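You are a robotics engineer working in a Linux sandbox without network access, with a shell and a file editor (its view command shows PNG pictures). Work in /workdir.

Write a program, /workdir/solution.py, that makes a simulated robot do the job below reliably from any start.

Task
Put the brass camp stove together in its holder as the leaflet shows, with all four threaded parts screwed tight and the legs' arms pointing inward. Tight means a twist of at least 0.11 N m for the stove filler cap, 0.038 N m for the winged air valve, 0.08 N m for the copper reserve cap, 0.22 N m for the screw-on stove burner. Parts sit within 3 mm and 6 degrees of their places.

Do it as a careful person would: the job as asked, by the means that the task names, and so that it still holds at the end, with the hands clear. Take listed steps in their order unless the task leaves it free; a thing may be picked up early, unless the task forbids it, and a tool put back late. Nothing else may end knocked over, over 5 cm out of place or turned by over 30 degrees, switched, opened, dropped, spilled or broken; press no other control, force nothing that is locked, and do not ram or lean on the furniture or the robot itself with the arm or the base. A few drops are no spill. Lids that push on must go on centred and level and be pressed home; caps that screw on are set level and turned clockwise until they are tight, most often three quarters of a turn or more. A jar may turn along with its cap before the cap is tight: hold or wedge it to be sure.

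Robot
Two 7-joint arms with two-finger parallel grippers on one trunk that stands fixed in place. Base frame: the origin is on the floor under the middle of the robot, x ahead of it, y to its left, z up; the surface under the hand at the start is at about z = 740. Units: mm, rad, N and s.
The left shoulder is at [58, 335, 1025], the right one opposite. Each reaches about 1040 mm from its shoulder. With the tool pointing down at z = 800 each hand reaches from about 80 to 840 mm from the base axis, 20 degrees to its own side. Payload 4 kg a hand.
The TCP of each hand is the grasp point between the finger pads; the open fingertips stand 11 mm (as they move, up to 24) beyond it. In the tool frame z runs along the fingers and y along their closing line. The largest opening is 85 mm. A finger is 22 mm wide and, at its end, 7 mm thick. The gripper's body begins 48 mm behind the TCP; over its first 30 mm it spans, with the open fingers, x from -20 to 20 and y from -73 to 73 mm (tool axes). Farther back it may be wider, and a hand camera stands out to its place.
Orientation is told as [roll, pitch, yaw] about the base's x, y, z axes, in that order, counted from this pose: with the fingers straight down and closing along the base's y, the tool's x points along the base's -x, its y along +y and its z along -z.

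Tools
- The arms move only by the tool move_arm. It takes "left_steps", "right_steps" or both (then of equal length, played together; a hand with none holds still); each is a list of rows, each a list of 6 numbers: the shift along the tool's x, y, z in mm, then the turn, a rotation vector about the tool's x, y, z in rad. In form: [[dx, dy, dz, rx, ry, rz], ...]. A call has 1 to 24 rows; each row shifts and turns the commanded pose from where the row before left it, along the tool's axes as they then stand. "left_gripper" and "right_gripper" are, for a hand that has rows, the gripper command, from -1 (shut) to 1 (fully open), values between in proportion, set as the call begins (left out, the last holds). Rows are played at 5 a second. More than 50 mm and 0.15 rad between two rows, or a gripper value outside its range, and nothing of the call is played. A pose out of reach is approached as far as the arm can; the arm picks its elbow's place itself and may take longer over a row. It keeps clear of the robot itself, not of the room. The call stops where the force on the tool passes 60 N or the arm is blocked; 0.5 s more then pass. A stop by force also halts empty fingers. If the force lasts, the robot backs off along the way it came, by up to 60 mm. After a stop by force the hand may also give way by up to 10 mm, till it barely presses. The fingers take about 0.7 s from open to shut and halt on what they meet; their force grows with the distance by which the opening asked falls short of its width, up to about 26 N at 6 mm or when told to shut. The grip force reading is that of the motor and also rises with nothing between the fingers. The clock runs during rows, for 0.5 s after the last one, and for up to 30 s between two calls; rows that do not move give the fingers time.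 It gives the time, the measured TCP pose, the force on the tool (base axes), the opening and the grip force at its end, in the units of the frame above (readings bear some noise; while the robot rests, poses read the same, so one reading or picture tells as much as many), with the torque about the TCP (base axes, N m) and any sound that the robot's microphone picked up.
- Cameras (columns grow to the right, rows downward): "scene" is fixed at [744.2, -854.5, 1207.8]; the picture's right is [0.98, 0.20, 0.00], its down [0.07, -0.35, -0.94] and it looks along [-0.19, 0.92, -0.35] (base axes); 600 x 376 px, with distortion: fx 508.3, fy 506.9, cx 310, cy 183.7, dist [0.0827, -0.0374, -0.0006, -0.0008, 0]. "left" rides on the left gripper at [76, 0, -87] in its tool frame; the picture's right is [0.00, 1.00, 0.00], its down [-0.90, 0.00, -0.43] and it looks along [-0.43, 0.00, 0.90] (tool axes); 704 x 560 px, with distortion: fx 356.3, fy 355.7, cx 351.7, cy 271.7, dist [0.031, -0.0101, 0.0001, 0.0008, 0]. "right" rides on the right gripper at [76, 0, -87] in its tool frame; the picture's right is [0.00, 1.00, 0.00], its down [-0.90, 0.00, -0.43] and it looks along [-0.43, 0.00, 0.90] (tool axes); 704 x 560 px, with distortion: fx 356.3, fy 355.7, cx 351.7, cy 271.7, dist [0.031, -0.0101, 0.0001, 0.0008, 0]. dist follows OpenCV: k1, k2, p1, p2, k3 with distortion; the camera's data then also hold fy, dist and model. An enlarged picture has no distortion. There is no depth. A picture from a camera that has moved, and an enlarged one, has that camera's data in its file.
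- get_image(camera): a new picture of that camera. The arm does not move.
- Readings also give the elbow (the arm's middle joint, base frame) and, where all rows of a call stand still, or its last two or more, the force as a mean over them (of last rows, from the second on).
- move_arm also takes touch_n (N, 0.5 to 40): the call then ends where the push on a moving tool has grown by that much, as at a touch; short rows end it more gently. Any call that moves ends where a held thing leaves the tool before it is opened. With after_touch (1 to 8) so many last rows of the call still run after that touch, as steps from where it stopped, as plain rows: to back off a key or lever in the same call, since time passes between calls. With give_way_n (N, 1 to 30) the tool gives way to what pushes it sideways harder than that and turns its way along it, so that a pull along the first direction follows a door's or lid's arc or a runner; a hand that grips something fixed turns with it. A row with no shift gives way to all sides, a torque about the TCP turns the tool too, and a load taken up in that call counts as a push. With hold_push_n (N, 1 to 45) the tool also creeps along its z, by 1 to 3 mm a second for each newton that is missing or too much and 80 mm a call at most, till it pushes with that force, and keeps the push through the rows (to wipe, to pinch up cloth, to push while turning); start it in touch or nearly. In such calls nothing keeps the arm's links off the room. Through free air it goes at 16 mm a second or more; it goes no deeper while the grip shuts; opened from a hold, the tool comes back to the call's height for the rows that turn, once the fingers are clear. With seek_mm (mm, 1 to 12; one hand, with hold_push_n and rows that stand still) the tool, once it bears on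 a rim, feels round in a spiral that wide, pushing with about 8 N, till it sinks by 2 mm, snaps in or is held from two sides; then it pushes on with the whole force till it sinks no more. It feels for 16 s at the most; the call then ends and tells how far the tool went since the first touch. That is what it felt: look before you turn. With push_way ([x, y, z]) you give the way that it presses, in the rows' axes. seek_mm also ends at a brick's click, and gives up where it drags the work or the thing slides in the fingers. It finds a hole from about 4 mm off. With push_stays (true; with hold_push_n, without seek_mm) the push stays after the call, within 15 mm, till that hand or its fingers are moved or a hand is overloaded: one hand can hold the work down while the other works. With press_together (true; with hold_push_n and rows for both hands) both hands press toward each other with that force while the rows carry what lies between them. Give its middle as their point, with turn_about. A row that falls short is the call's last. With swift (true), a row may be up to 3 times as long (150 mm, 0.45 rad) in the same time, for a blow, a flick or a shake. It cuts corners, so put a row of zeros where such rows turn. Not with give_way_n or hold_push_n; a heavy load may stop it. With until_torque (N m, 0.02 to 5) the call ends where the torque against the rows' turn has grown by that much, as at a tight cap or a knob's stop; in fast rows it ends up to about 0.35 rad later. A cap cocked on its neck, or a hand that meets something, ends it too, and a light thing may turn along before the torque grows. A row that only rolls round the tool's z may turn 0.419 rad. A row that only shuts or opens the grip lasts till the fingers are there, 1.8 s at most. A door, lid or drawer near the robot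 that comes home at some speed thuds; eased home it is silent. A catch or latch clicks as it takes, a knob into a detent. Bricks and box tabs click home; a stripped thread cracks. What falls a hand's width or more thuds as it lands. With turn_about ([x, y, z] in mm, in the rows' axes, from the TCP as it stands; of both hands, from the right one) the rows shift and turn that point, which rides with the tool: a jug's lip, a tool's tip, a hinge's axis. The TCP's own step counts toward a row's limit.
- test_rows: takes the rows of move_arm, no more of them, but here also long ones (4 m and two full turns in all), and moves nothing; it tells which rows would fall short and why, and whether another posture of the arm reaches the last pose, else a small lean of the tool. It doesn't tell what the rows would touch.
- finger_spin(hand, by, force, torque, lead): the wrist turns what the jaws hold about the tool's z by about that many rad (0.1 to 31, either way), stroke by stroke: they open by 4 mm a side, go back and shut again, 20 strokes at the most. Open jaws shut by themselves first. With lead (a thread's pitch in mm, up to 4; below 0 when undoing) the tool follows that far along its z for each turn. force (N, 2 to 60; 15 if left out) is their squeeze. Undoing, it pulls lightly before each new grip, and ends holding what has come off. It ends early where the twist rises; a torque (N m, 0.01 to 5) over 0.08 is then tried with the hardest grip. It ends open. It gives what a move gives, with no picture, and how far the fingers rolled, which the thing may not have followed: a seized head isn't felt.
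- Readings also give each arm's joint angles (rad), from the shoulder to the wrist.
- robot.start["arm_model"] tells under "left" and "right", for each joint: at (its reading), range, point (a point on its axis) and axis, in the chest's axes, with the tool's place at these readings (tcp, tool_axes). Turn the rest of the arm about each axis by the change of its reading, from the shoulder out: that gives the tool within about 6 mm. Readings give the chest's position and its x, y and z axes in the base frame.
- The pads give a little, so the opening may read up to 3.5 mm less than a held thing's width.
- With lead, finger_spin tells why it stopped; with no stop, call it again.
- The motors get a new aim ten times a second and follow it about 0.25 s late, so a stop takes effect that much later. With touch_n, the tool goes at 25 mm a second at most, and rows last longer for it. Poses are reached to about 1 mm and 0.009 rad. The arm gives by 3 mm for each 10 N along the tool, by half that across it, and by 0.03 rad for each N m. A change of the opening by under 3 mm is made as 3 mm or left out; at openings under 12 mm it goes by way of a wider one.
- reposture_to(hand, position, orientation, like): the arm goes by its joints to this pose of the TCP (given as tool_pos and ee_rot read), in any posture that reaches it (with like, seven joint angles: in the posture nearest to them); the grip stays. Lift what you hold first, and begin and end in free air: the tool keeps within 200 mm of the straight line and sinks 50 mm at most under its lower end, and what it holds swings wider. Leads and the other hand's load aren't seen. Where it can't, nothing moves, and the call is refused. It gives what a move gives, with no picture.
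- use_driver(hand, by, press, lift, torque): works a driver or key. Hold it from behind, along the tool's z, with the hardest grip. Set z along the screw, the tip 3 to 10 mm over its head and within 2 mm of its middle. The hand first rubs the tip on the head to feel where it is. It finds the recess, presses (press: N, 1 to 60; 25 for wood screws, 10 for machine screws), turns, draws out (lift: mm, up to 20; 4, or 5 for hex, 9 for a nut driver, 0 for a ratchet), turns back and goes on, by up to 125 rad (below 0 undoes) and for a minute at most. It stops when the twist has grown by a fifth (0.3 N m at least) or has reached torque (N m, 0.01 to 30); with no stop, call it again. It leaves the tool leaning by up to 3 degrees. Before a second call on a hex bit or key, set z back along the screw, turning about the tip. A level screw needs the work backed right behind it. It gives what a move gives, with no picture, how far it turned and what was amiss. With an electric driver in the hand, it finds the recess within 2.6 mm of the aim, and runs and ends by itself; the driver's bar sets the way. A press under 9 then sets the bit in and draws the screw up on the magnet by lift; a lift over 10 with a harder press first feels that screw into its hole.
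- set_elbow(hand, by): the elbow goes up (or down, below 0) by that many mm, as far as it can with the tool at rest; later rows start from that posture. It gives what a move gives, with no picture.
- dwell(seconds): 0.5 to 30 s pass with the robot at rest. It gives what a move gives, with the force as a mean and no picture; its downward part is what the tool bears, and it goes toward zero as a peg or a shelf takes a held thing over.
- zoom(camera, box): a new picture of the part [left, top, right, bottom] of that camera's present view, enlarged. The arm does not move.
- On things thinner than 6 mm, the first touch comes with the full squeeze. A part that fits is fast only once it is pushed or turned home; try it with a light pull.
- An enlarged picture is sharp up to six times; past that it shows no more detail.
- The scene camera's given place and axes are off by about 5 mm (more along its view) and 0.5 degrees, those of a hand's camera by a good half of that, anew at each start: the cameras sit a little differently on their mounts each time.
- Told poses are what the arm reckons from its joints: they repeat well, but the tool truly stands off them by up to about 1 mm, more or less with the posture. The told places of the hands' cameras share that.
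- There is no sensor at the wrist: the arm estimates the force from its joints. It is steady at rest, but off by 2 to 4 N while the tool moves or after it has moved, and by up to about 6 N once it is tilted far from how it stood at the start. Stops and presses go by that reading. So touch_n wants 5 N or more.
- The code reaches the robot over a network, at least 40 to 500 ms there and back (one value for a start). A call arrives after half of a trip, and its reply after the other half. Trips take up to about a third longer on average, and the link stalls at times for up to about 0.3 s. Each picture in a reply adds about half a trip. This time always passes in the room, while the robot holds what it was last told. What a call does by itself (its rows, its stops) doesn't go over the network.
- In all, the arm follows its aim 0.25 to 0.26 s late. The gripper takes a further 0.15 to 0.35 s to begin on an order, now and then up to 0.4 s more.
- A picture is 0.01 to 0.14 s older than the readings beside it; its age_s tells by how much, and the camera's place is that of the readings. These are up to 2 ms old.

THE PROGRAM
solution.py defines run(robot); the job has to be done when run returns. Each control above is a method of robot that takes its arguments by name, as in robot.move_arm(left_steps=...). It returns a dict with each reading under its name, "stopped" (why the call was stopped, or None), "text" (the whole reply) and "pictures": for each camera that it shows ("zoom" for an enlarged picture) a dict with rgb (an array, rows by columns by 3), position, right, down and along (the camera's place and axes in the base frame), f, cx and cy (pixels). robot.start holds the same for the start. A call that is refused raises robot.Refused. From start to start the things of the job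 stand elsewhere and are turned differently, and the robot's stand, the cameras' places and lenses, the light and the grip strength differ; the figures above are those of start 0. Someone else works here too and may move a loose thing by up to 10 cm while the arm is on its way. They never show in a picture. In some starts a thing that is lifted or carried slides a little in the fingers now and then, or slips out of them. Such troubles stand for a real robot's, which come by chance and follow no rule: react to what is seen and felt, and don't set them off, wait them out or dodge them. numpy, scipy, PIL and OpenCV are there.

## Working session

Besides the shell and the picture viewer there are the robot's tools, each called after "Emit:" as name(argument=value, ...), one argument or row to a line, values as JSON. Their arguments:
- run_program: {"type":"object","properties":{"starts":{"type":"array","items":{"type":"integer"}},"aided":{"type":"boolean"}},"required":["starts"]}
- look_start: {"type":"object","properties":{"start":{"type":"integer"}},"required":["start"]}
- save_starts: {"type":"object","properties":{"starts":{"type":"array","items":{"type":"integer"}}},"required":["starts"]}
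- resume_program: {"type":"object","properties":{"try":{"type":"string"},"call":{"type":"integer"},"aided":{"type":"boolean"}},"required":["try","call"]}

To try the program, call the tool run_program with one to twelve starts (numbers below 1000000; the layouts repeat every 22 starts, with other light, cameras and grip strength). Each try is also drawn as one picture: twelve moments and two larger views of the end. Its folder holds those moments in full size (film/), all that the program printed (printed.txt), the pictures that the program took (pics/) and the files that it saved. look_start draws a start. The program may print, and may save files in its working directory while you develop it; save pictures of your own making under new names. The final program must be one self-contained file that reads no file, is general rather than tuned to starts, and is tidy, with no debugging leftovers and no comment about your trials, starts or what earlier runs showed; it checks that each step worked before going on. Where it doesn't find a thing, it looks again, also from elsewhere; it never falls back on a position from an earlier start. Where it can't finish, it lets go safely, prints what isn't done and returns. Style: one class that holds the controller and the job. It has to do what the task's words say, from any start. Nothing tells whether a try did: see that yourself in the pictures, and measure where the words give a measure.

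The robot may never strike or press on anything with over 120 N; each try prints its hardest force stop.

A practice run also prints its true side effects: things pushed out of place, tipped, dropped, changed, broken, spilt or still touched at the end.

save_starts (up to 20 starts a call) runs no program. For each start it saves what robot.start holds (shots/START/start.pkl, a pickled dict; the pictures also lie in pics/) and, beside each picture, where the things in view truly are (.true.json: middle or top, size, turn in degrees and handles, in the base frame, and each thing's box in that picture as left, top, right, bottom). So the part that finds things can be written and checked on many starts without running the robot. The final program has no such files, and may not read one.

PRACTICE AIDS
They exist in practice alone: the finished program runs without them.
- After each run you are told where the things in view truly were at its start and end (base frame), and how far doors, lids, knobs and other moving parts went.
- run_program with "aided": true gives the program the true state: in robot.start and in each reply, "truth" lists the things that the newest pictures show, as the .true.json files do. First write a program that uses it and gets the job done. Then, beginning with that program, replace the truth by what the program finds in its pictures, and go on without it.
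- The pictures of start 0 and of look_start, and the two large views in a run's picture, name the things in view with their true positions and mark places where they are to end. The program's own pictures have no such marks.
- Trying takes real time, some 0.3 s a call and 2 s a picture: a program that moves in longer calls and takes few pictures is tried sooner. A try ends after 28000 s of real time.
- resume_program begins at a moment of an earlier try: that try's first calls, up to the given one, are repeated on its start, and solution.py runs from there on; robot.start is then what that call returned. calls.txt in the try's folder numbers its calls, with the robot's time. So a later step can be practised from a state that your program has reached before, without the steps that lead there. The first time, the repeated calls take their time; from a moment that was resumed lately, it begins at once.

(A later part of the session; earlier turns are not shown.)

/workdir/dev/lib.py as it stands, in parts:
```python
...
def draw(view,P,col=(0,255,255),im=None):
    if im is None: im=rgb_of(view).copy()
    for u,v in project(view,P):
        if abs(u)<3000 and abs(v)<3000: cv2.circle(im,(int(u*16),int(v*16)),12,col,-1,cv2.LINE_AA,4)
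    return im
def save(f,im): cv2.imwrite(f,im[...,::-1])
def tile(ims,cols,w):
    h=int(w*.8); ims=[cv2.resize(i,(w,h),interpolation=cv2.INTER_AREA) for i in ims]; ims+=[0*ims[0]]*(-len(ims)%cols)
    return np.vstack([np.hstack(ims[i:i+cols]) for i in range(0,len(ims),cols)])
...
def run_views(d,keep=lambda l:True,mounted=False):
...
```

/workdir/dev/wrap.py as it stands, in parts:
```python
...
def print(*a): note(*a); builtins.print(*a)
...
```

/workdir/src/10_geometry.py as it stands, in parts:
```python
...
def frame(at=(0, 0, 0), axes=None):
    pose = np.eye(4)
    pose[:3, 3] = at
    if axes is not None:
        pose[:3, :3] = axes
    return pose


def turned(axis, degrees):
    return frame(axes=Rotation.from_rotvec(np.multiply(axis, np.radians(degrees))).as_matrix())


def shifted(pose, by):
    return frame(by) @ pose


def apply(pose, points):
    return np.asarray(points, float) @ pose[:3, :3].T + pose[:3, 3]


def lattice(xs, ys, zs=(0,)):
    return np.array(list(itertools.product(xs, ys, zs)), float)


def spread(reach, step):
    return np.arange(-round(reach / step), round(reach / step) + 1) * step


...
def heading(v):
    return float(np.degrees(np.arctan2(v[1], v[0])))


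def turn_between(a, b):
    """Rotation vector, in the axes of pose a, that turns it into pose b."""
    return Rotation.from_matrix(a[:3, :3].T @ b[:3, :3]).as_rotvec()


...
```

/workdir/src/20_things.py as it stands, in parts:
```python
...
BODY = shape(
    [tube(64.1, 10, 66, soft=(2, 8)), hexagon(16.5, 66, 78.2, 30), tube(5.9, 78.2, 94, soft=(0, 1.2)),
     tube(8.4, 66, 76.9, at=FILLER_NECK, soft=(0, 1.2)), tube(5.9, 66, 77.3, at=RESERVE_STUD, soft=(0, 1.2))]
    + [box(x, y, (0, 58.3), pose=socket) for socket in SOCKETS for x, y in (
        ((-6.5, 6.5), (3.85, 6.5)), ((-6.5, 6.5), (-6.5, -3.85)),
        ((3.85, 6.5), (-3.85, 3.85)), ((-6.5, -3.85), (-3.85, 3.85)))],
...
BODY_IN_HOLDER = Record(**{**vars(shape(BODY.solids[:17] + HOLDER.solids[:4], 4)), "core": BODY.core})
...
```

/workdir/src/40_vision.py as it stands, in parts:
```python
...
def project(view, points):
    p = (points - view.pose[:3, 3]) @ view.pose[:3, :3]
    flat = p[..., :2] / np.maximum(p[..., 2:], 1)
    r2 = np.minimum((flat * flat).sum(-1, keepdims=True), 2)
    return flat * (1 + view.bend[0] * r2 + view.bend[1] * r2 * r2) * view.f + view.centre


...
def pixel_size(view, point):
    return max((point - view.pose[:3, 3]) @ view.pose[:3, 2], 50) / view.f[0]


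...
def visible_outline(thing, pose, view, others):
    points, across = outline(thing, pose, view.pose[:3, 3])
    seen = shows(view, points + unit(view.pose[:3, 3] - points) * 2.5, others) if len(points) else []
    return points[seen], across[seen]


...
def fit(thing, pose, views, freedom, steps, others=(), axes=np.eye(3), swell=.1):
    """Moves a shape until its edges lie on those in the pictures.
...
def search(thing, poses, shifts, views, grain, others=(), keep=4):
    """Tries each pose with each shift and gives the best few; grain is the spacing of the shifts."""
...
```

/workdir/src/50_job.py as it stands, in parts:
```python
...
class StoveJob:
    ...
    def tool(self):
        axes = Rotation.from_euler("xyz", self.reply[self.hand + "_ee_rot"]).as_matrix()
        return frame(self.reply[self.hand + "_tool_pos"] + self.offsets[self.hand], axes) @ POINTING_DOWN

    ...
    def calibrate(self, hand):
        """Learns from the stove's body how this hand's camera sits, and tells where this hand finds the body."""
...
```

```bash
cd /workdir; cat dev/wrap.py; cat dev/lib.py; cat build.sh; cat dev/resume.py; cat dev/lg; cat dev/pv.py; cat /tmp/sub.py; ls runs
```

```text
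# ================= development only
import re, pickle, time, traceback, base64, zlib
np.set_printoptions(precision=1, suppress=True, linewidth=200)
LOG = []; STATES = {}; RESUME = None; VERBOSE = False
NAMES = {'stove filler cap': FILLER, 'copper reserve cap': RESERVE, 'winged air valve': VALVE, 'spirit cup': CUP,
         'screw-on stove burner': BURNER, 'inner flame cap': INNER, 'black outer flame cap': OUTER,
         'stove windshield': WINDSHIELD, 'stove leg': LEG, 'iron pot ring': RING}
CALLS = [0]; TAG = ['']; T0 = time.time()
def wrap(name, before=None, after=None):
    old = getattr(StoveJob, name)
    def new(self, *a, **k):
        s = before(self, *a, **k) if before else None
        out = old(self, *a, **k)
        if after: after(self, out, s, *a, **k)
        return out
    setattr(StoveJob, name, new)
def rv(a, b): return np.degrees(turn_between(a, b))
import builtins
def note(*a):
    with open('log.txt', 'a') as f: builtins.print(*a, file=f)
def print(*a): note(*a); builtins.print(*a)
def say(self, *a): note(f"{CALLS[0]:4d} {self.reply['t']:5.0f}", *a)
def _count(self, *a, **k): CALLS[0] += 1
def _called(self, out, s, control, **a):
    h = self.hand; opts = {k: v for k, v in a.items() if not k.endswith('steps') and k not in ('box', 'camera', 'push_way')}
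    extra = [l for l in self.reply['text'].split('\n') if any(w in l for w in ('sound', 'felt', 'rolled', 'went', 'crack', 'thud', 'heard'))]
    if out or extra or VERBOSE or 'hold_push_n' in a or 'until_torque' in a or a.get('touch_n') == 5:
        say(self, '  ', *[f'{k[:5]}={v}' for k, v in opts.items()], self.tool()[:3, 3], 'F', np.array(self.reply[h + '_wrist_force']), 'Mz', self.reply[h + '_moment'][2], 'gap', self.opening(), re.sub(r'stopped in row (\d+) \(\w+ hand\): (.{0,24}).*', r'r\1 \2', out or ''), *[x[-40:] for x in extra])
wrap('call', _count, _called)
def _snapped(self, v, s, cam, box):
    LOG.append(dict(tag=TAG[0], call=CALLS[0], camera=cam, hand=self.hand, tool=self.tool(), opening=self.opening(), mount=self.mounts[cam], offset=self.offsets[cam], white=self.whites[cam], body=self.body,
                    held=self.held and (self.held.kind.name, self.held.in_hand), parts=[p.pose for p in self.parts], truth=self.reply.get('truth')))
wrap('snap', None, _snapped)
def state(self):
    return dict(hand=self.hand, mounts=dict(self.mounts), offsets=dict(self.offsets), whites=dict(self.whites), body=self.body, fixtures=[vars(s) for s in self.fixtures], marks=self.marks, taken_at=self.taken_at,
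                lenses={h: dict(f=l.f, centre=l.centre, size=l.size, told=l.told) for h, l in self.lenses.items()},
                held=[i for i, p in enumerate(self.parts) if p is self.held], parts=[{k: v for k, v in vars(p).items() if k != 'kind'} for p in self.parts])
def _locate(self, part):
    STATES[CALLS[0]] = state(self); TAG[0] = part.kind.name; flush()
    say(self, '==', part.kind.name, f'real {time.time() - T0:.0f}')
    if self.reply['t'] > TIME_LIMIT: raise LookupError('TIME')
wrap('locate', _locate)
def _inspected(self, f, s, part, pose):
    old = part.pose; part.pose = f.pose; m = np.array(self.misfit(part)); part.pose = old
    say(self, ' found' if f.score > .4 else ' WEAK', self.hand[0], f.pose[:3, 3], f'tilt {angle(f.pose[:3, 2], Z):.1f}', *(['misfit', m] if m[0] < 15 else [f'moved {gap_between(pose, f.pose):.0f}']), LASTFIT)
wrap('inspect', None, _inspected)
LASTFIT = []
_closest = closest_fit
def closest_fit(kind, pose, views, others):
    f = _closest(kind, pose, views, others); LASTFIT[:] = [len(views), *(round(float(x), 2) for x in (f.score, f.share, f.tint)), *([] if f.sure else ['unsure'])]; return f
_hunt = hunt
def hunt(kind, *a):
    F = _hunt(kind, *a); note('hunt', kind.name, [(apply(f.pose, kind.shape.middle).round().astype(int).tolist(), round(float(f.promise), 2)) for f in F[:2]]); return F
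_large = find_large
def find_large(thing, colour, *a):
    F = _large(thing, colour, *a); note('large', colour, F[0].pose[:2, 3], f'{heading(F[0].pose[:3, 0]):.0f} {F[0].score:.2f}'); return F
wrap('calibrate', lambda self, h: TAG.__setitem__(0, 'cal'), lambda self, b, s, h: say(self, 'cal', h, b[:3, 3], self.mounts[h][:3, 3], rv(np.eye(4), self.mounts[h]), self.whites[h]))
wrap('calibrate_scene', None, lambda self, o, s: say(self, 'cal scene', self.mounts['scene'][:3, 3], rv(np.eye(4), self.mounts['scene'])))
wrap('straighten', lambda self, p: say(self, ' STRAIGHTEN'))
SETBACKS = [0]
def _recovered(self, o, s):
    SETBACKS[0] += 1
    if SETBACKS[0] == STOP_AT_SETBACK: raise LookupError('SETBACKS')
wrap('recover', lambda self: say(self, ' RECOVER', self.opening(), self.reply[self.hand + '_grasp_force']), _recovered)
wrap('review', lambda self: TAG.__setitem__(0, 'review'), lambda self, o, s: say(self, 'review', [np.array(self.misfit(p)) for p in self.parts[7:]]))
def _planned(self, p, s, *a):
    G = np.linalg.inv(p.place) @ p.end
    say(self, f" plan {p.hand[0]} {'seat' if p.goal.final else p.place[:3, 3]} cost {p.cost:.0f} w {p.width:.0f} gap {p.gap} lean {angle(-p.tool[:3, 2], Z):.0f}/{angle(-p.end[:3, 2], Z):.0f} tip {apply(G, [0, 0, fingertip(p.width)])} {time.time() - s:.0f}s")
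wrap('plan', lambda *a: time.time(), _planned)
wrap('reach_for', lambda self, part, *a: part.pose, lambda self, t, s, part, *a: say(self, ' reach: part moved', (part.pose - s)[:3, 3], 'err', (self.tool() - t)[:3, 3]))
wrap('pick', None, lambda self, o, s, part, m: say(self, ' picked', self.opening()))
wrap('refit_held', lambda self, v: self.held.in_hand, lambda self, f, s, v: say(self, ' held', (self.held.in_hand - s)[:3, 3], np.degrees(Rotation.from_matrix(self.held.in_hand[:3, :3] @ s[:3, :3].T).as_rotvec()), f'{f.share:.2f} {f.count}'))
wrap('refit_body', lambda self, v: self.body, lambda self, f, s, v: say(self, ' body', (self.body - s)[:3, 3], f'{rv(s, self.body)[2]:.1f} {f.share:.2f} {f.count}'))
wrap('let_go', lambda self, o: self.held and say(self, ' let go at', (np.linalg.inv(self.body) @ self.tool() @ self.held.in_hand)[:3, 3]))
MZ = []
wrap('twist', None, lambda self, o, s, *a, **k: MZ.append(self.reply[self.hand + '_moment'][2]))
wrap('feels_tight', lambda *a: MZ.clear(), lambda self, o, s, *a: say(self, ' tight?', o, MZ[-8:], len(MZ), self.opening()))
wrap('unwind', lambda self: say(self, 'UNWIND', self.reply['stopped'], self.reply[self.hand + '_joint angles']))
def flush():
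    pickle.dump(LOG, open('log.pkl', 'wb')); pickle.dump(STATES, open('states.pkl', 'wb'))
def restore(robot):
    call, S = pickle.loads(zlib.decompress(base64.b64decode(RESUME))); CALLS[0] = call
    job = StoveJob.__new__(StoveJob); job.robot, job.reply, job.still, job.held = robot, dict(robot.start), False, None
    job.parts = [Record(kind=kind, seat=kind.seats[ORDER[:i].count(kind)]) for i, kind in enumerate(ORDER)]
    for k, v in S.items():
        if k not in ('parts', 'held', 'fixtures'): setattr(job, k, v)
    job.fixtures = [Record(**s) for s in S['fixtures']]; job.lenses = {h: Record(**l) for h, l in S['lenses'].items()}
    for p, d in zip(job.parts, S['parts']): vars(p).update({k: v for k, v in d.items() if k != 'seat'})
    if 'FIX' in globals(): FIX(job)
    return job
TAG[0] = 'over'; UNTIL = 12; STOP_AT_SETBACK = 8; TIME_LIMIT = 2500
_mount = StoveJob.mount
def mount(self, part):
    if not part.done:
        if [p is part for p in self.parts].index(True) >= UNTIL: raise LookupError('UNTIL')
        _mount(self, part)
StoveJob.mount = mount
def run(robot):
    try:
        if RESUME and robot.start['t'] > 1: job = restore(robot); job.survey = lambda: None
        else: job = StoveJob(robot)
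        job.run()
    except Exception:
        print(traceback.format_exc())
    flush(); print('calls', CALLS[0], 'real', round(time.time() - T0), 'sim', job.reply['t'])
import glob,pickle,json,sys,time
for _f in sorted(glob.glob('/workdir/src/[0-8]*.py')): exec(compile(open(_f).read(),_f,'exec'))
np.set_printoptions(precision=2,suppress=True,linewidth=170)
def load(f): return pickle.load(open(f,'rb'))
def rgb_of(view): return (255*np.clip((np.exp(view.levels[0])-20)/255,0,1)**.7).astype(np.uint8)
def draw(view,P,col=(0,255,255),im=None):
    if im is None: im=rgb_of(view).copy()
    for u,v in project(view,P):
        if abs(u)<3000 and abs(v)<3000: cv2.circle(im,(int(u*16),int(v*16)),12,col,-1,cv2.LINE_AA,4)
    return im
def save(f,im): cv2.imwrite(f,im[...,::-1])
def tile(ims,cols,w):
    h=int(w*.8); ims=[cv2.resize(i,(w,h),interpolation=cv2.INTER_AREA) for i in ims]; ims+=[0*ims[0]]*(-len(ims)%cols)
    return np.vstack([np.hstack(ims[i:i+cols]) for i in range(0,len(ims),cols)])
def truths(s):
    T=[]
    for c in ['scene','left','right']:
        for t in json.load(open(f'/workdir/shots/{s}/pics/000_{c}.true.json'))['things']:
            if not any(t['name']==u['name'] and t['centre']==u['centre'] for u in T): T.append(t)
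    return T
NAMES = {'stove filler cap': FILLER, 'copper reserve cap': RESERVE, 'winged air valve': VALVE, 'spirit cup': CUP,
         'screw-on stove burner': BURNER, 'inner flame cap': INNER, 'black outer flame cap': OUTER,
         'stove windshield': WINDSHIELD, 'stove leg': LEG, 'iron pot ring': RING}
RUNS={s:f'/workdir/runs/011_start{s}' for s in (1,5,7,11,13,14,15,16)}; RUNS[0]='/workdir/runs/010_start0'
def picture(f):
    j=json.load(open(f[:-4]+'.json')); j={k:(np.array(v) if isinstance(v,list) else v) for k,v in j.items()}
    j['rgb']=cv2.imread(f)[...,::-1].copy(); return j
def run_views(d,keep=lambda l:True,mounted=False):
    L=load(d+'/log.pkl'); F=sorted(glob.glob(d+'/pics/*_zoom.png'),key=lambda f:int(f.split('/')[-1].split('_')[0]))[-len(L):]; out=[]
    for i,(l,f) in enumerate(zip(L,F)):
        l['index']=i
        if keep(l):
            v=make_view(picture(f),placed(hand_solids(l['opening']),l['tool'])); v.camera=v.hand=l.get('camera',l['hand'])
            if mounted: v.pose=shifted(v.told,l['offset'])@l['mount']; v.white=l['white']
            v.tag=l['tag']; v.tool=l['tool']; v.log=l; out.append(v)
    return out
def start_views(d):
    return [make_view(picture(f'{d}/pics/000_{c}.png')) for c in ('scene','left','right')]
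CAL=load('/workdir/dev/cal.pkl')
def calibrated(s,keep):
    V=run_views(RUNS[s],keep)
    for v in V: v.pose=v.told@CAL[s][1][v.hand]
    return V
def true_fixtures(s):
    out=placed(BODY.solids+HOLDER.solids,CAL[s][0])
    for t in load(RUNS[s]+'/truth.pkl'):
        P=frame((*t['centre'][:2],TABLE))@turned(Z,t['yaw']); k={'stove leaflet':LEAFLET,'stove frame board':RACK,'stove burner board':BOARD}.get(t['name'])
        if k: out+=placed(k.solids+(BOARD_FITTINGS.solids if k is BOARD else RACK_FITTINGS.solids if k is RACK else []),P)
    return out
def whiten(V,body):
    ring=apply(body,[(r*np.cos(a),r*np.sin(a),-9) for r in (130,160,190) for a in np.arange(0,6.28,.1)])
    for h in set(v.hand for v in V):
        W=[v for v in V if v.hand==h]
        for v in W: v.white=np.zeros(3)
        w=greyest(np.vstack([colours(v,ring,2)[shows(v,ring,placed(BODY.solids[:1],body))] for v in W]))
        for v in W: v.white=w
def job_at(run,call=None,tool=None):
    """A job object in the state that a run had at a call."""
    SS=load(f'/workdir/runs/{run}/states.pkl'); call=max(c for c in SS if call is None or c<=call); S=SS[call]
    job=StoveJob.__new__(StoveJob); job.held=None; job.call_no=call
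    job.parts=[Record(kind=kind,seat=kind.seats[ORDER[:i].count(kind)]) for i,kind in enumerate(ORDER)]
    for k,v in S.items():
        if k not in ('parts','held','fixtures'): setattr(job,k,v)
    job.fixtures=[Record(**s) for s in S['fixtures']]
    for p,d in zip(job.parts,S['parts']): vars(p).update({k:v for k,v in d.items() if k!='seat'})
    L=[l for l in load(f'/workdir/runs/{run}/log.pkl') if l['call']<=call and l['hand']==job.hand]
    job._tool=L[-1]['tool']; job._open=L[-1]['opening']; job.tool=lambda:job._tool; job.opening=lambda:job._open
    return job
#!/bin/sh
# build.sh [dev files...]
cd /workdir; cat src/[0-8]*.py "$@" > solution.py; python3 -m py_compile solution.py
"""resume.py RUN CALL [extra python]: writes dev/r.py with the state embedded."""
import sys,pickle,zlib,base64
S=pickle.load(open(f'/workdir/runs/{sys.argv[1]}/states.pkl','rb')); c=int(sys.argv[2])
open('/workdir/dev/r.py','w').write(f"RESUME = {base64.b64encode(zlib.compress(pickle.dumps((c,S[c])))).decode()!r}\n"+'\n'.join(sys.argv[3:])+'\n')
#!/bin/sh
# lg RUN FROM TO : log lines between calls
awk -v a=$2 -v b=$3 '{ if ($1 ~ /^[0-9]+$/) c=$1; if (c>=a && c<=b) print }' /workdir/runs/$1/log.txt | grep -v -E '^ *[0-9]+ +[0-9]+  body \[' | cut -c1-170
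"""pv.py RUN FROM TO [cols w] : tile pictures between calls, with the believed outline"""
exec(open('/workdir/dev/lib.py').read())
a,b=int(sys.argv[2]),int(sys.argv[3]); cols=int(sys.argv[4]) if len(sys.argv)>4 else 4; w=int(sys.argv[5]) if len(sys.argv)>5 else 400
V=run_views('/workdir/runs/'+sys.argv[1],lambda l:a<=l['call']<=b,True)
ims=[]
for v in V:
    im=rgb_of(v).copy(); cv2.putText(im,f"{v.log['call']} {v.camera}",(8,34),0,1.1,(0,255,255),2); ims.append(im)
save('/tmp/a.png',tile(ims,cols,w)); print(len(ims))
def sub(f,a,b):
    f='/workdir/'+f; s=open(f).read(); assert s.count(a)==1,(f,a,s.count(a)); open(f,'w').write(s.replace(a,b))
002_start0
004_start0
005_start0
006_start0
007_start0
008_start10
009_start10
010_start0
010_start13
011_start1
011_start11
011_start13
011_start14
011_start15
011_start16
011_start5
011_start7
012_start10
013_start10
014_start10
015_start10
016_start10
017_start10
018_start10
019_start10
020_start10
021_start0
022_start1
023_start1
024_start11
024_start12
024_start13
024_start14
024_start2
024_start3
024_start4
024_start5
024_start6
024_start7
024_start8
024_start9
```

```bash
cd /workdir; ls runs/024_start7 runs/024_start7/film | head -40; for s in 2 3 4 5 6 7 8 9 11 12 13 14; do echo "== $s"; tail -n 4 runs/024_start$s/log.txt | cut -c1-200; done
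```

```text
runs/024_start7:
calls.txt
film
film.png
log.pkl
log.txt
pics
printed.txt
solution.py
states.pkl

runs/024_start7/film:
00_0s.png
01_23s.png
02_85s.png
03_110s.png
04_177s.png
05_222s.png
06_310s.png
07_384s.png
08_474s.png
09_584s.png
10_800s.png
11_936s.png
== 2
Stopped: the reserve cap was not found.
 271   504  RECOVER 11.9 0.0
Not done: reserve cap, air valve, spirit cup, burner, inner flame cap, outer flame cap, windshield, leg, leg, leg, pot ring.
calls 272 real 1135 sim 509.9
== 3
Stopped: SETBACKS.
 392   741  RECOVER 37.0 0.0
Not done: air valve, spirit cup, burner, inner flame cap, outer flame cap, windshield, leg, leg, leg, pot ring.
calls 393 real 1448 sim 749.9
== 4
Stopped: SETBACKS.
 330   617  RECOVER 32.1 0.1
Not done: air valve, spirit cup, burner, inner flame cap, outer flame cap, windshield, leg, leg, leg, pot ring.
calls 331 real 1213 sim 626.6
== 5
 813  1648 review [array([ 0.8, -0.7,  0.4,  0. ]), array([ 1.2, -1.1,  1.6,  3.1]), array([ 1.7, -0.1,  2.7,  2.3]), array([ 0.8, -1.4,  0.9,  0.4]), array([ 1.8, -0.8,  0.7,  0.2])]
 813  1648  RECOVER 40.3 0.1
The stove is put together.
calls 814 real 2260 sim 1653.2
== 6
Stopped: the spirit cup could not be brought onto its seat.
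 831  1274  RECOVER 59.9 0.1
Not done: spirit cup, burner, inner flame cap, outer flame cap, windshield, leg, leg, leg, pot ring.
calls 832 real 2030 sim 1276.8
== 7
Stopped: SETBACKS.
 462   925  RECOVER 24.8 0.0
Not done: air valve, spirit cup, burner, inner flame cap, outer flame cap, windshield, leg, leg, leg, pot ring.
calls 463 real 1676 sim 935.6
== 8
Stopped: SETBACKS.
 540   987  RECOVER 34.8 0.0
Not done: spirit cup, burner, inner flame cap, outer flame cap, windshield, leg, leg, leg, pot ring.
calls 541 real 1795 sim 1013.5
== 9
 836  1383 review [array([ 0.8, -0.3,  0.4,  0. ]), array([ 0.2, -0.4,  0.3,  1.3]), array([ 0.5, -0.6,  0.5,  0.5]), array([ 0.9, -0.1,  1. ,  0.1]), array([ 0.7, -0.7,  0.7,  0.2])]
 836  1383  RECOVER 40.0 0.1
The stove is put together.
calls 837 real 2095 sim 1387.1
== 11
Stopped: SETBACKS.
 745  1557  RECOVER 34.4 0.0
Not done: filler cap, reserve cap, air valve, spirit cup, burner, inner flame cap, outer flame cap, windshield, leg, leg, leg, pot ring.
calls 747 real 2556 sim 1594.0
== 12
Stopped: SETBACKS.
 592  1222  RECOVER 12.0 0.0
Not done: burner, inner flame cap, outer flame cap, windshield, leg, leg, leg, pot ring.
calls 593 real 2406 sim 1255.3
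== 13
Stopped: SETBACKS.
 732  1287  RECOVER 57.2 0.1
Not done: spirit cup, burner, inner flame cap, outer flame cap, windshield, leg, leg, leg, pot ring.
calls 733 real 2067 sim 1292.3
== 14
Stopped: SETBACKS.
 218   602  RECOVER 35.6 0.0
Not done: reserve cap, air valve, spirit cup, burner, inner flame cap, outer flame cap, windshield, leg, leg, leg, pot ring.
calls 219 real 1980 sim 635.6
```

View /workdir/start0/pics/000_scene.png

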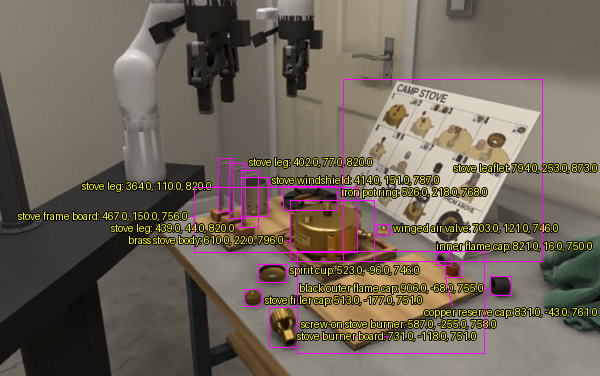

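```bash
cd /workdir; grep -h -E "^ *[0-9]+ +[0-9]+ cal |^large brass" runs/024_start*/log.txt | cut -c1-150; cat /tmp/a6.py
```

```text
large brass [668.4 -45.5] -45 0.47
  44    85 cal right [670.5 -47.3 749. ] [-0.4 -7.6  8.7] [-1.  -0.8  0.1] [5.3 5.3 5.2]
  58   117 cal left [671.3 -49.6 749. ] [-3.1  2.2  1.7] [ 0.1  0.1 -0. ] [5.4 5.3 5.2]
  59   117 cal scene [-7.9 14.7 -7.4] [ 0.5  0.2 -0.3]
large brass [598.6  21.3] -45 0.46
  44    88 cal right [601.6  21.3 749. ] [ 0.8  1.8 -5.1] [-0.2  0.1 -0.1] [5.1 5.  5. ]
  58   119 cal left [600.9  21.3 749. ] [0.1 1.  1.4] [-0.1 -0.2  0.1] [5.  5.  4.9]
  59   119 cal scene [-11.1   8.3   7. ] [ 0.9 -0.3 -0.1]
large brass [564.   56.1] -45 0.57
  44    82 cal right [565.5  55.8 749. ] [ 0.5 -0.8  1.5] [0.1 0.1 0.2] [4.9 4.9 4.9]
  57   108 cal left [564.3  55.9 749. ] [ 0.7  0.1 -0.7] [-0.1 -0.1 -0.3] [5.  5.  4.9]
  58   108 cal scene [ -5.   12.4 -10.1] [0.8 0.3 0. ]
large brass [603.2 -52. ] -45 0.51
  44    89 cal right [600.6 -49.4 749. ] [ 2.5 -0.5 -4.7] [-0.1 -0.1  0.1] [5.  5.  4.9]
  58   121 cal left [601.2 -49.2 749. ] [ 1.3 -2.3 -0.9] [ 0.1  0.1 -0. ] [5.1 5.  5. ]
  59   121 cal scene [-3.3  4.6 -3.6] [0.3 0.2 0. ]
large brass [606.3 -49.5] -45 0.43
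  44    80 cal right [601.2 -49.2 749. ] [ 1.2 -4.4 -3.4] [-0.2  0.1  0.1] [5.1 5.1 5. ]
  58   108 cal left [600.9 -49.6 749. ] [-2.1 -3.7 -8.4] [-0.1  0.1  0.1] [5.2 5.2 5.1]
  59   108 cal scene [-5.7 16.4  2.1] [ 0.6  0.  -0.1]
large brass [567.9  56. ] -45 0.52
  44    82 cal right [566.   57.2 749. ] [ 1.   1.1 -2.8] [ 0.3 -0.1  0.1] [5.1 5.1 5. ]
  57   109 cal left [565.2  56.5 749. ] [  0.6   0.9 -13.5] [-0.1  0.2  0. ] [5.2 5.1 5. ]
  58   109 cal scene [ 1.3 11.7  3.3] [ 0.8  0.  -0.4]
large brass [672.8  21.1] -45 0.49
  44    80 cal right [672.2  20.4 749. ] [ 0.1 -1.6  0.6] [-0.   0.1 -0.1] [5.1 5.1 5.1]
  58   110 cal left [672.   22.3 749. ] [ 1.   0.2 -2.9] [-0.1  0.   0. ] [5.1 5.1 5. ]
  59   110 cal scene [-1.7 11.7 -2.8] [ 0.8 -0.1  0. ]
large brass [439.3  -9.7] -90 0.45
  44   103 cal right [439.6  -9.6 749. ] [-0.3  2.5  5.3] [-0.2 -0.2 -0. ] [4.8 4.8 4.7]
  57   133 cal left [439.9 -10.3 749. ] [ 0.6 -0.3 -0.6] [-0.   0.1 -0.1] [4.9 4.8 4.7]
  58   133 cal scene [-4.  13.7  5.5] [0.7 0.1 0.2]
large brass [603.6  95.5] -45 0.48
  44    83 cal right [601.2  92.6 749. ] [-2.7  1.5  0.1] [ 0.1 -0.3 -0. ] [5.  5.  4.9]
  58   112 cal left [602.   91.9 749. ] [-1.7 -2.1 -0.8] [ 0.1 -0.1 -0. ] [4.9 4.9 4.9]
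  59   112 cal scene [ 2.9 11.  -7.5] [ 0.7  0.7 -0.5]
large brass [702.1  53.1] -45 0.48
  44    86 cal right [705.2  55.2 749. ] [ 1.1  1.5 -6.4] [0.1 0.1 0.3] [5.2 5.2 5.1]
  58   114 cal left [707.5  55.9 749. ] [3.4 4.4 5.2] [-0.  -0.2 -0. ] [5.2 5.2 5.1]
  59   114 cal scene [ -4.3  24.3 -14.1] [ 1.2  0.3 -0.2]
large brass [600.5  94.5] -45 0.46
  44    83 cal right [601.4  92.4 749. ] [ 1.3  1.5 -2.9] [-0.2  0.1 -0.1] [5.  5.  4.9]
  58   113 cal left [600.7  92.  749. ] [-4.3 -0.3  3.2] [-0.1  0.1  0.1] [4.9 4.9 4.8]
  59   113 cal scene [-6.9 12.4 -2.7] [0.7 0.1 0.1]
large brass [671.4  93.7] -45 0.48
  44    85 cal right [671.6  92.4 749. ] [-2.9 -1.  -2.2] [-0.  -0.2  0. ] [5.2 5.2 5.1]
  58   114 cal left [671.2  90.9 749. ] [-1.7 -0.3  0.2] [ 0. -0. -0.] [5.  5.1 5. ]
  59   114 cal scene [-3.1 13.2  8.2] [ 0.4 -0.  -0.2]
exec(open('/workdir/dev/lib.py').read())
d='/workdir/runs/024_start11'; ims=[]
S=load(d+'/states.pkl'); body=S[59]['body']; m=S[59]['mounts']; o=S[59]['offsets']
for v in run_views(d,lambda l:l['tag']=='cal' and l['camera']!='scene'):
    v.pose=shifted(v.told,o[v.camera])@m[v.camera]
    f=fit(BODY,body,[v],(.01,)*6,(.5,)); print(v.camera,round(f.share,2),f.count)
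    ims.append(draw(v,visible_outline(BODY,body,v,[])[0]))
for v in run_views(d,lambda l:l['call'] in (77,80,81,83,84,203,206,208,209,205),True)[:4]: ims.append(rgb_of(v))
save('/tmp/a.png',tile(ims,4,450))
```

```bash
cd /workdir; cat > /tmp/c1.py <<'EOF'
exec(open('/workdir/dev/lib.py').read())
def calibrate2(views, body):
    marks = lattice((-60, 60), (-60, 60), (50, 90))
    def sighted(view, coarse):
        pose = body
        if coarse:
            pose = search(BODY_IN_HOLDER, [body @ turned(Z, yaw) for yaw in spread(4, 2)], lattice(spread(15, 1.5), spread(15, 1.5), spread(12,6)) @ view.pose[:3, :3].T, [view], 2)[0].pose
        return fit(BODY, pose, [view], (6, 6, 6, 1, 1, 2), (2.5, 1.8, 1.2, .8, .5, .4, .3)[2*coarse:])
    fits = [max((sighted(view, c) for c in (0, 1)), key=lambda f: f.share) for view in views]
    seen = [project(view, apply(found.pose, marks)) for view, found in zip(views, fits)]
    best=max(f.share for f in fits)
    def unpack(x):
        mount = frame(x[3:6], Rotation.from_rotvec(x[6:] / 500).as_matrix())
        for view in views:
            view.pose = view.told @ mount
        return shifted(body, (*x[:2], 0)) @ turned(Z, x[2]), mount
    def misses(x):
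        points = apply(unpack(x)[0], marks)
        return np.concatenate([x[3:] / 6] + [(project(view, points) - uv).ravel() * pixel_size(view, points[0])
                                             * best*(found.share/best)**3 for view, found, uv in zip(views, fits, seen)])
    return unpack(optimize.least_squares(misses, np.zeros(9), loss="soft_l1", f_scale=.5).x)
rng=np.random.default_rng(0)
for s in (11,2,3,4,5,6,7,8,9,12,13,14):
    d=f'/workdir/runs/024_start{s}'
    V=run_views(d,lambda l:l['tag']=='cal' and l['camera']!='scene')
    for h in ('right','left'):
        W=[v for v in V if v.camera==h]; b0=W[0].log['body']
        for name,fn,n in (('old',calibrate,0),('new',calibrate2,0),('new',calibrate2,1)):
            for v in W: v.pose=v.told
            b=shifted(b0,np.r_[rng.normal(0,6,2),0]*n)@turned(Z,rng.normal(0,2)*n); t=time.time()
            for _ in range(2): b,m=fn(W,b)
            sh=[fit(BODY,b,[v],(.01,)*6,(.4,)).share for v in W]
            print(s,h[0],name,n,b[:2,3],round(heading(b[:3,0]),1),m[:3,3],np.degrees(turn_between(np.eye(4),m)),np.array(sh),round(time.time()-t,1))
EOF
python3 /tmp/c1.py
```

```text
11 r old 0 [670.5 -47.3] -45.2 [-0.37 -7.58  8.73] [-1.03 -0.77  0.06] [0.56 0.71 0.43 0.35] 0.4
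11 r new 0 [670.5  -47.34] -45.1 [-0.46 -7.45  8.79] [-0.99 -0.73  0.04] [0.53 0.72 0.44 0.34] 1.3
11 r new 1 [670.5  -47.34] -45.2 [-0.46 -7.45  8.79] [-0.99 -0.73  0.04] [0.53 0.72 0.43 0.33] 1.3
11 l old 0 [671.31 -49.64] -44.8 [-3.14  2.16  1.65] [ 0.06  0.07 -0.01] [0.7  0.83 0.77 0.63] 0.4
11 l new 0 [671.33 -49.66] -44.8 [-2.86  2.07  1.56] [0.03 0.   0.  ] [0.69 0.84 0.77 0.59] 1.3
11 l new 1 [671.33 -49.66] -44.8 [-2.87  2.07  1.55] [0.03 0.   0.  ] [0.69 0.84 0.77 0.59] 1.2
2 r old 0 [601.2  -49.18] -45.2 [ 1.2  -4.45 -3.45] [-0.16  0.07  0.11] [0.78 0.75 0.77 0.72] 0.4
2 r new 0 [601.2  -49.18] -45.2 [ 1.18 -4.4  -3.43] [-0.15  0.07  0.11] [0.78 0.75 0.77 0.72] 1.2
2 r new 1 [601.19 -49.18] -45.2 [ 1.18 -4.4  -3.43] [-0.15  0.07  0.11] [0.78 0.75 0.77 0.72] 1.2
2 l old 0 [600.86 -49.59] -45.0 [-2.09 -3.72 -8.39] [-0.11  0.14  0.11] [0.74 0.74 0.82 0.68] 0.4
2 l new 0 [600.87 -49.6 ] -45.1 [-2.04 -3.74 -8.38] [-0.11  0.12  0.12] [0.73 0.75 0.82 0.67] 1.2
2 l new 1 [600.87 -49.6 ] -45.1 [-2.04 -3.75 -8.38] [-0.11  0.12  0.12] [0.73 0.75 0.82 0.67] 1.2
3 r old 0 [566.05  57.22] -45.3 [ 0.99  1.15 -2.83] [ 0.29 -0.14  0.07] [0.63 0.71 0.55 0.54] 0.4
3 r new 0 [566.25  57.33] -45.3 [ 1.    0.76 -2.51] [ 0.24 -0.13  0.08] [0.72 0.74 0.53 0.51] 1.2
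3 r new 1 [566.25  57.33] -45.3 [ 1.    0.76 -2.51] [ 0.24 -0.13  0.08] [0.72 0.74 0.53 0.51] 1.2
3 l old 0 [565.2   56.47] -44.9 [  0.6    0.93 -13.53] [-0.12  0.15  0.03] [0.72 0.72 0.72 0.65] 0.4
3 l new 0 [565.21  56.47] -44.9 [  0.59   0.94 -13.53] [-0.12  0.16  0.03] [0.72 0.75 0.72 0.65] 1.2
3 l new 1 [565.21  56.47] -44.9 [  0.59   0.94 -13.53] [-0.12  0.16  0.03] [0.72 0.75 0.72 0.65] 1.2
4 r old 0 [672.2  20.4] -45.0 [ 0.1  -1.62  0.56] [-0.02  0.05 -0.12] [0.69 0.81 0.77 0.77] 0.4
4 r new 0 [672.21  20.4 ] -45.1 [ 0.18 -1.55  0.56] [ 0.    0.03 -0.1 ] [0.67 0.81 0.77 0.77] 1.3
4 r new 1 [672.21  20.4 ] -45.1 [ 0.18 -1.55  0.56] [ 0.    0.03 -0.1 ] [0.67 0.82 0.77 0.77] 1.2
4 l old 0 [672.04  22.34] -45.3 [ 1.01  0.24 -2.86] [-0.14  0.02  0.  ] [0.59 0.66 0.59 0.51] 0.4
4 l new 0 [671.99  22.33] -45.3 [ 0.94  0.2  -2.82] [-0.16  0.04  0.  ] [0.59 0.66 0.62 0.48] 1.3
4 l new 1 [671.99  22.33] -45.3 [ 0.95  0.2  -2.82] [-0.16  0.03 -0.  ] [0.59 0.66 0.62 0.48] 1.3
5 r old 0 [439.62  -9.6 ] -89.8 [-0.3   2.54  5.35] [-0.21 -0.15 -0.02] [0.84 0.79 0.79 0.67] 0.4
5 r new 0 [439.62  -9.61] -89.8 [-0.26  2.67  5.32] [-0.18 -0.16 -0.02] [0.84 0.78 0.79 0.67] 1.3
5 r new 1 [439.62  -9.61] -89.8 [-0.25  2.67  5.32] [-0.18 -0.16 -0.02] [0.84 0.78 0.79 0.67] 1.3
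5 l old 0 [439.9  -10.31] -90.0 [ 0.63 -0.28 -0.62] [-0.03  0.1  -0.1 ] [0.72 0.75 0.77 0.82] 0.4
5 l new 0 [439.89 -10.3 ] -90.0 [ 0.68 -0.19 -0.62] [-0.    0.09 -0.09] [0.71 0.75 0.77 0.82] 1.3
5 l new 1 [439.89 -10.31] -90.0 [ 0.7  -0.18 -0.62] [-0.    0.08 -0.09] [0.71 0.75 0.77 0.82] 1.3
6 r old 0 [601.21  92.59] -45.1 [-2.7   1.45  0.05] [ 0.09 -0.27 -0.02] [0.72 0.86 0.72 0.7 ] 0.4
6 r new 0 [601.23  92.59] -45.1 [-2.76  1.53  0.02] [ 0.1  -0.25 -0.03] [0.72 0.87 0.71 0.69] 1.3
6 r new 1 [601.23  92.59] -45.1 [-2.76  1.52  0.01] [ 0.1  -0.25 -0.03] [0.72 0.87 0.71 0.69] 1.2
6 l old 0 [602.    91.93] -45.0 [-1.67 -2.1  -0.8 ] [ 0.08 -0.05 -0.  ] [0.71 0.72 0.71 0.63] 0.4
6 l new 0 [602.    91.93] -45.0 [-1.66 -2.15 -0.79] [ 0.06 -0.05 -0.  ] [0.7  0.72 0.71 0.63] 1.3
6 l new 1 [602.    91.93] -45.0 [-1.66 -2.15 -0.79] [ 0.06 -0.05 -0.  ] [0.71 0.72 0.71 0.63] 1.2
7 r old 0 [705.24  55.17] -45.2 [ 1.09  1.48 -6.42] [0.1  0.06 0.26] [0.49 0.63 0.41 0.39] 0.4
7 r new 0 [705.4  55.1] -45.1 [ 1.1   1.54 -6.38] [0.09 0.08 0.2 ] [0.53 0.7  0.4  0.33] 1.3
7 r new 1 [705.4  55.1] -45.1 [ 1.1   1.53 -6.38] [0.09 0.08 0.2 ] [0.53 0.7  0.4  0.33] 1.3
7 l old 0 [707.5   55.87] -45.0 [3.37 4.45 5.21] [-0.02 -0.21 -0.04] [0.73 0.76 0.7  0.62] 0.4
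7 l new 0 [707.48  55.87] -45.0 [3.27 4.24 5.24] [-0.07 -0.18 -0.04] [0.73 0.77 0.7  0.6 ] 1.3
7 l new 1 [707.48  55.87] -45.0 [3.28 4.25 5.23] [-0.07 -0.18 -0.04] [0.73 0.77 0.7  0.6 ] 1.3
8 r old 0 [601.39  92.44] -44.7 [ 1.26  1.45 -2.9 ] [-0.21  0.13 -0.11] [0.72 0.82 0.76 0.8 ] 0.4
8 r new 0 [601.4   92.45] -44.7 [ 1.27  1.53 -2.92] [-0.19  0.12 -0.08] [0.71 0.82 0.76 0.8 ] 1.3
8 r new 1 [601.4   92.45] -44.7 [ 1.26  1.52 -2.92] [-0.19  0.12 -0.08] [0.71 0.82 0.76 0.8 ] 1.2
8 l old 0 [600.67  92.04] -45.0 [-4.3  -0.33  3.17] [-0.09  0.11  0.11] [0.67 0.72 0.74 0.69] 0.4
8 l new 0 [600.65  92.05] -45.0 [-4.17 -0.37  3.17] [-0.11  0.07  0.13] [0.68 0.72 0.75 0.69] 1.3
8 l new 1 [600.65  92.05] -45.0 [-4.16 -0.38  3.17] [-0.11  0.07  0.12] [0.68 0.72 0.76 0.68] 1.3
9 r old 0 [671.65  92.38] -45.1 [-2.89 -1.   -2.24] [-0.04 -0.25  0.04] [0.59 0.8  0.65 0.52] 0.4
9 r new 0 [671.71  92.36] -45.1 [-2.97 -0.96 -2.25] [-0.03 -0.22  0.01] [0.62 0.81 0.66 0.49] 1.3
9 r new 1 [671.71  92.36] -45.1 [-2.96 -0.96 -2.25] [-0.03 -0.22  0.01] [0.62 0.81 0.66 0.49] 1.3
9 l old 0 [671.21  90.87] -45.0 [-1.67 -0.25  0.23] [ 0.04 -0.01 -0.03] [0.73 0.74 0.75 0.63] 0.4
9 l new 0 [671.21  90.87] -45.0 [-1.67 -0.26  0.24] [ 0.04 -0.01 -0.03] [0.73 0.74 0.75 0.62] 1.4
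9 l new 1 [671.21  90.87] -45.0 [-1.67 -0.26  0.24] [ 0.04 -0.01 -0.03] [0.73 0.74 0.75 0.62] 1.3
12 r old 0 [601.6   21.25] -45.1 [ 0.76  1.79 -5.11] [-0.18  0.13 -0.13] [0.55 0.75 0.69 0.58] 0.4
12 r new 0 [601.54  21.29] -45.1 [ 0.84  1.83 -5.1 ] [-0.18  0.11 -0.13] [0.52 0.76 0.7  0.57] 1.2
12 r new 1 [601.54  21.29] -45.1 [ 0.84  1.82 -5.1 ] [-0.18  0.11 -0.13] [0.52 0.76 0.7  0.57] 1.2
12 l old 0 [600.93  21.35] -45.3 [0.14 1.05 1.37] [-0.13 -0.15  0.12] [0.67 0.73 0.75 0.64] 0.4
12 l new 0 [600.92  21.36] -45.3 [0.08 1.02 1.41] [-0.13 -0.14  0.11] [0.66 0.74 0.76 0.64] 1.3
12 l new 1 [600.92  21.36] -45.3 [0.08 1.01 1.41] [-0.14 -0.14  0.11] [0.66 0.74 0.75 0.64] 1.2
13 r old 0 [565.51  55.77] -45.0 [ 0.47 -0.81  1.49] [0.09 0.12 0.19] [0.79 0.81 0.76 0.66] 0.4
13 r new 0 [565.51  55.77] -45.0 [ 0.41 -0.93  1.53] [0.07 0.13 0.18] [0.79 0.81 0.76 0.65] 1.2
13 r new 1 [565.51  55.77] -45.0 [ 0.41 -0.93  1.53] [0.07 0.13 0.18] [0.79 0.81 0.76 0.65] 1.2
13 l old 0 [564.3   55.95] -45.1 [ 0.71  0.06 -0.69] [-0.09 -0.15 -0.25] [0.7  0.75 0.74 0.63] 0.4
13 l new 0 [564.3   55.95] -45.2 [ 0.75 -0.06 -0.63] [-0.12 -0.16 -0.24] [0.7  0.76 0.75 0.63] 1.2
13 l new 1 [564.3   55.95] -45.2 [ 0.75 -0.05 -0.63] [-0.12 -0.16 -0.24] [0.7  0.76 0.75 0.63] 1.2
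14 r old 0 [600.62 -49.38] -45.1 [ 2.49 -0.52 -4.65] [-0.08 -0.09  0.09] [0.75 0.8  0.76 0.72] 0.4
14 r new 0 [600.62 -49.38] -45.1 [ 2.49 -0.49 -4.64] [-0.07 -0.09  0.09] [0.74 0.8  0.76 0.73] 1.2
14 r new 1 [600.62 -49.38] -45.1 [ 2.49 -0.49 -4.64] [-0.07 -0.09  0.09] [0.74 0.8  0.76 0.73] 1.2
14 l old 0 [601.23 -49.2 ] -45.1 [ 1.3  -2.3  -0.92] [ 0.1   0.05 -0.05] [0.61 0.67 0.69 0.59] 0.4
14 l new 0 [601.17 -49.32] -45.0 [ 1.15 -1.98 -0.47] [ 0.23  0.1  -0.07] [0.61 0.68 0.69 0.74] 1.2
14 l new 1 [601.17 -49.33] -45.0 [ 1.15 -1.99 -0.47] [ 0.22  0.1  -0.07] [0.61 0.68 0.69 0.74] 1.1
```

```bash
cd /workdir; cat > /tmp/c2.py <<'EOF'
exec(open('/workdir/dev/lib.py').read())
ims=[]
for s in (11,7):
    d=f'/workdir/runs/024_start{s}'
    W=run_views(d,lambda l:l['tag']=='cal' and l['camera']=='right'); b=W[0].log['body']
    for _ in range(2): b,m=calibrate(W,b)
    for v in W:
        f=fit(BODY,b,[v],(6,6,6,1,1,2),(2.5,1.8,1.2,.8,.5,.4,.3)); g=fit(BODY,b,[v],(6,6,6,3,3,3),(2.5,1.8,1.2,.8,.5,.4,.3))
        print(s,v.tool[:3,3],v.told[:3,2],round(f.share,2),(f.pose-b)[:3,3],np.degrees(turn_between(b,f.pose)),round(g.share,2),np.degrees(turn_between(b,g.pose)), 'camera in tool', (np.linalg.inv(v.tool)@v.told)[:3,3])
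        ims.append(draw(v,visible_outline(BODY,b,v,[])[0]))
save('/tmp/a.png',tile(ims[:4]+ims[6:],3,620))
EOF
python3 /tmp/c2.py
```

```text
11 [641.4 -71.9 938.7] [ 0.64  0.2  -0.74] 0.59 [ 0.44  0.17 -0.28] [-0.13 -0.46 -0.31] 0.59 [-0.13 -0.47 -0.31] camera in tool [ 75.69  -0.54 -87.11]
11 [668.5 -46.1 946. ] [-0.22 -0.38 -0.9 ] 0.69 [-0.51  0.17  0.6 ] [-0.2   0.38 -0.07] 0.69 [-0.2   0.39 -0.08] camera in tool [ 76.17   1.   -87.01]
11 [668.7 -82.4 938.9] [-0.22  0.66 -0.72] 0.65 [-0.4   1.49  0.41] [0.37 0.73 0.16] 0.65 [0.37 0.74 0.16] camera in tool [ 76.84  -0.02 -87.35]
11 [591.5  32.  965.7] [ 0.27 -0.11 -0.96] 0.64 [ 0.56 -0.84 -0.63] [0.59 1.58 0.08] 0.64 [0.62 1.63 0.07] camera in tool [ 77.24  -0.2  -86.51]
7 [701.1  15.7 939.4] [ 0.42  0.31 -0.85] 0.59 [-0.32 -0.93 -0.63] [-1.06  0.07  0.05] 0.59 [-1.08  0.05  0.05] camera in tool [ 76.19   0.76 -86.95]
7 [702.5  14.9 939. ] [-0.38  0.11 -0.92] 0.68 [ 0.44 -0.47 -0.01] [-0.35 -0.36  0.03] 0.68 [-0.35 -0.38  0.03] camera in tool [ 77.16  -0.39 -86.71]
7 [592.6  53.7 966.2] [ 0.58 -0.43 -0.69] 0.61 [-1.39 -0.04 -0.36] [-0.29  0.15  0.02] 0.61 [-0.29  0.14  0.01] camera in tool [ 76.66   0.29 -86.62]
7 [592.5  53.9 966.3] [ 0.41  0.37 -0.83] 0.53 [-1.48 -0.53 -1.02] [-0.85  0.11 -0.1 ] 0.53 [-0.87  0.12 -0.1 ] camera in tool [ 76.43  -0.61 -86.48]
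```

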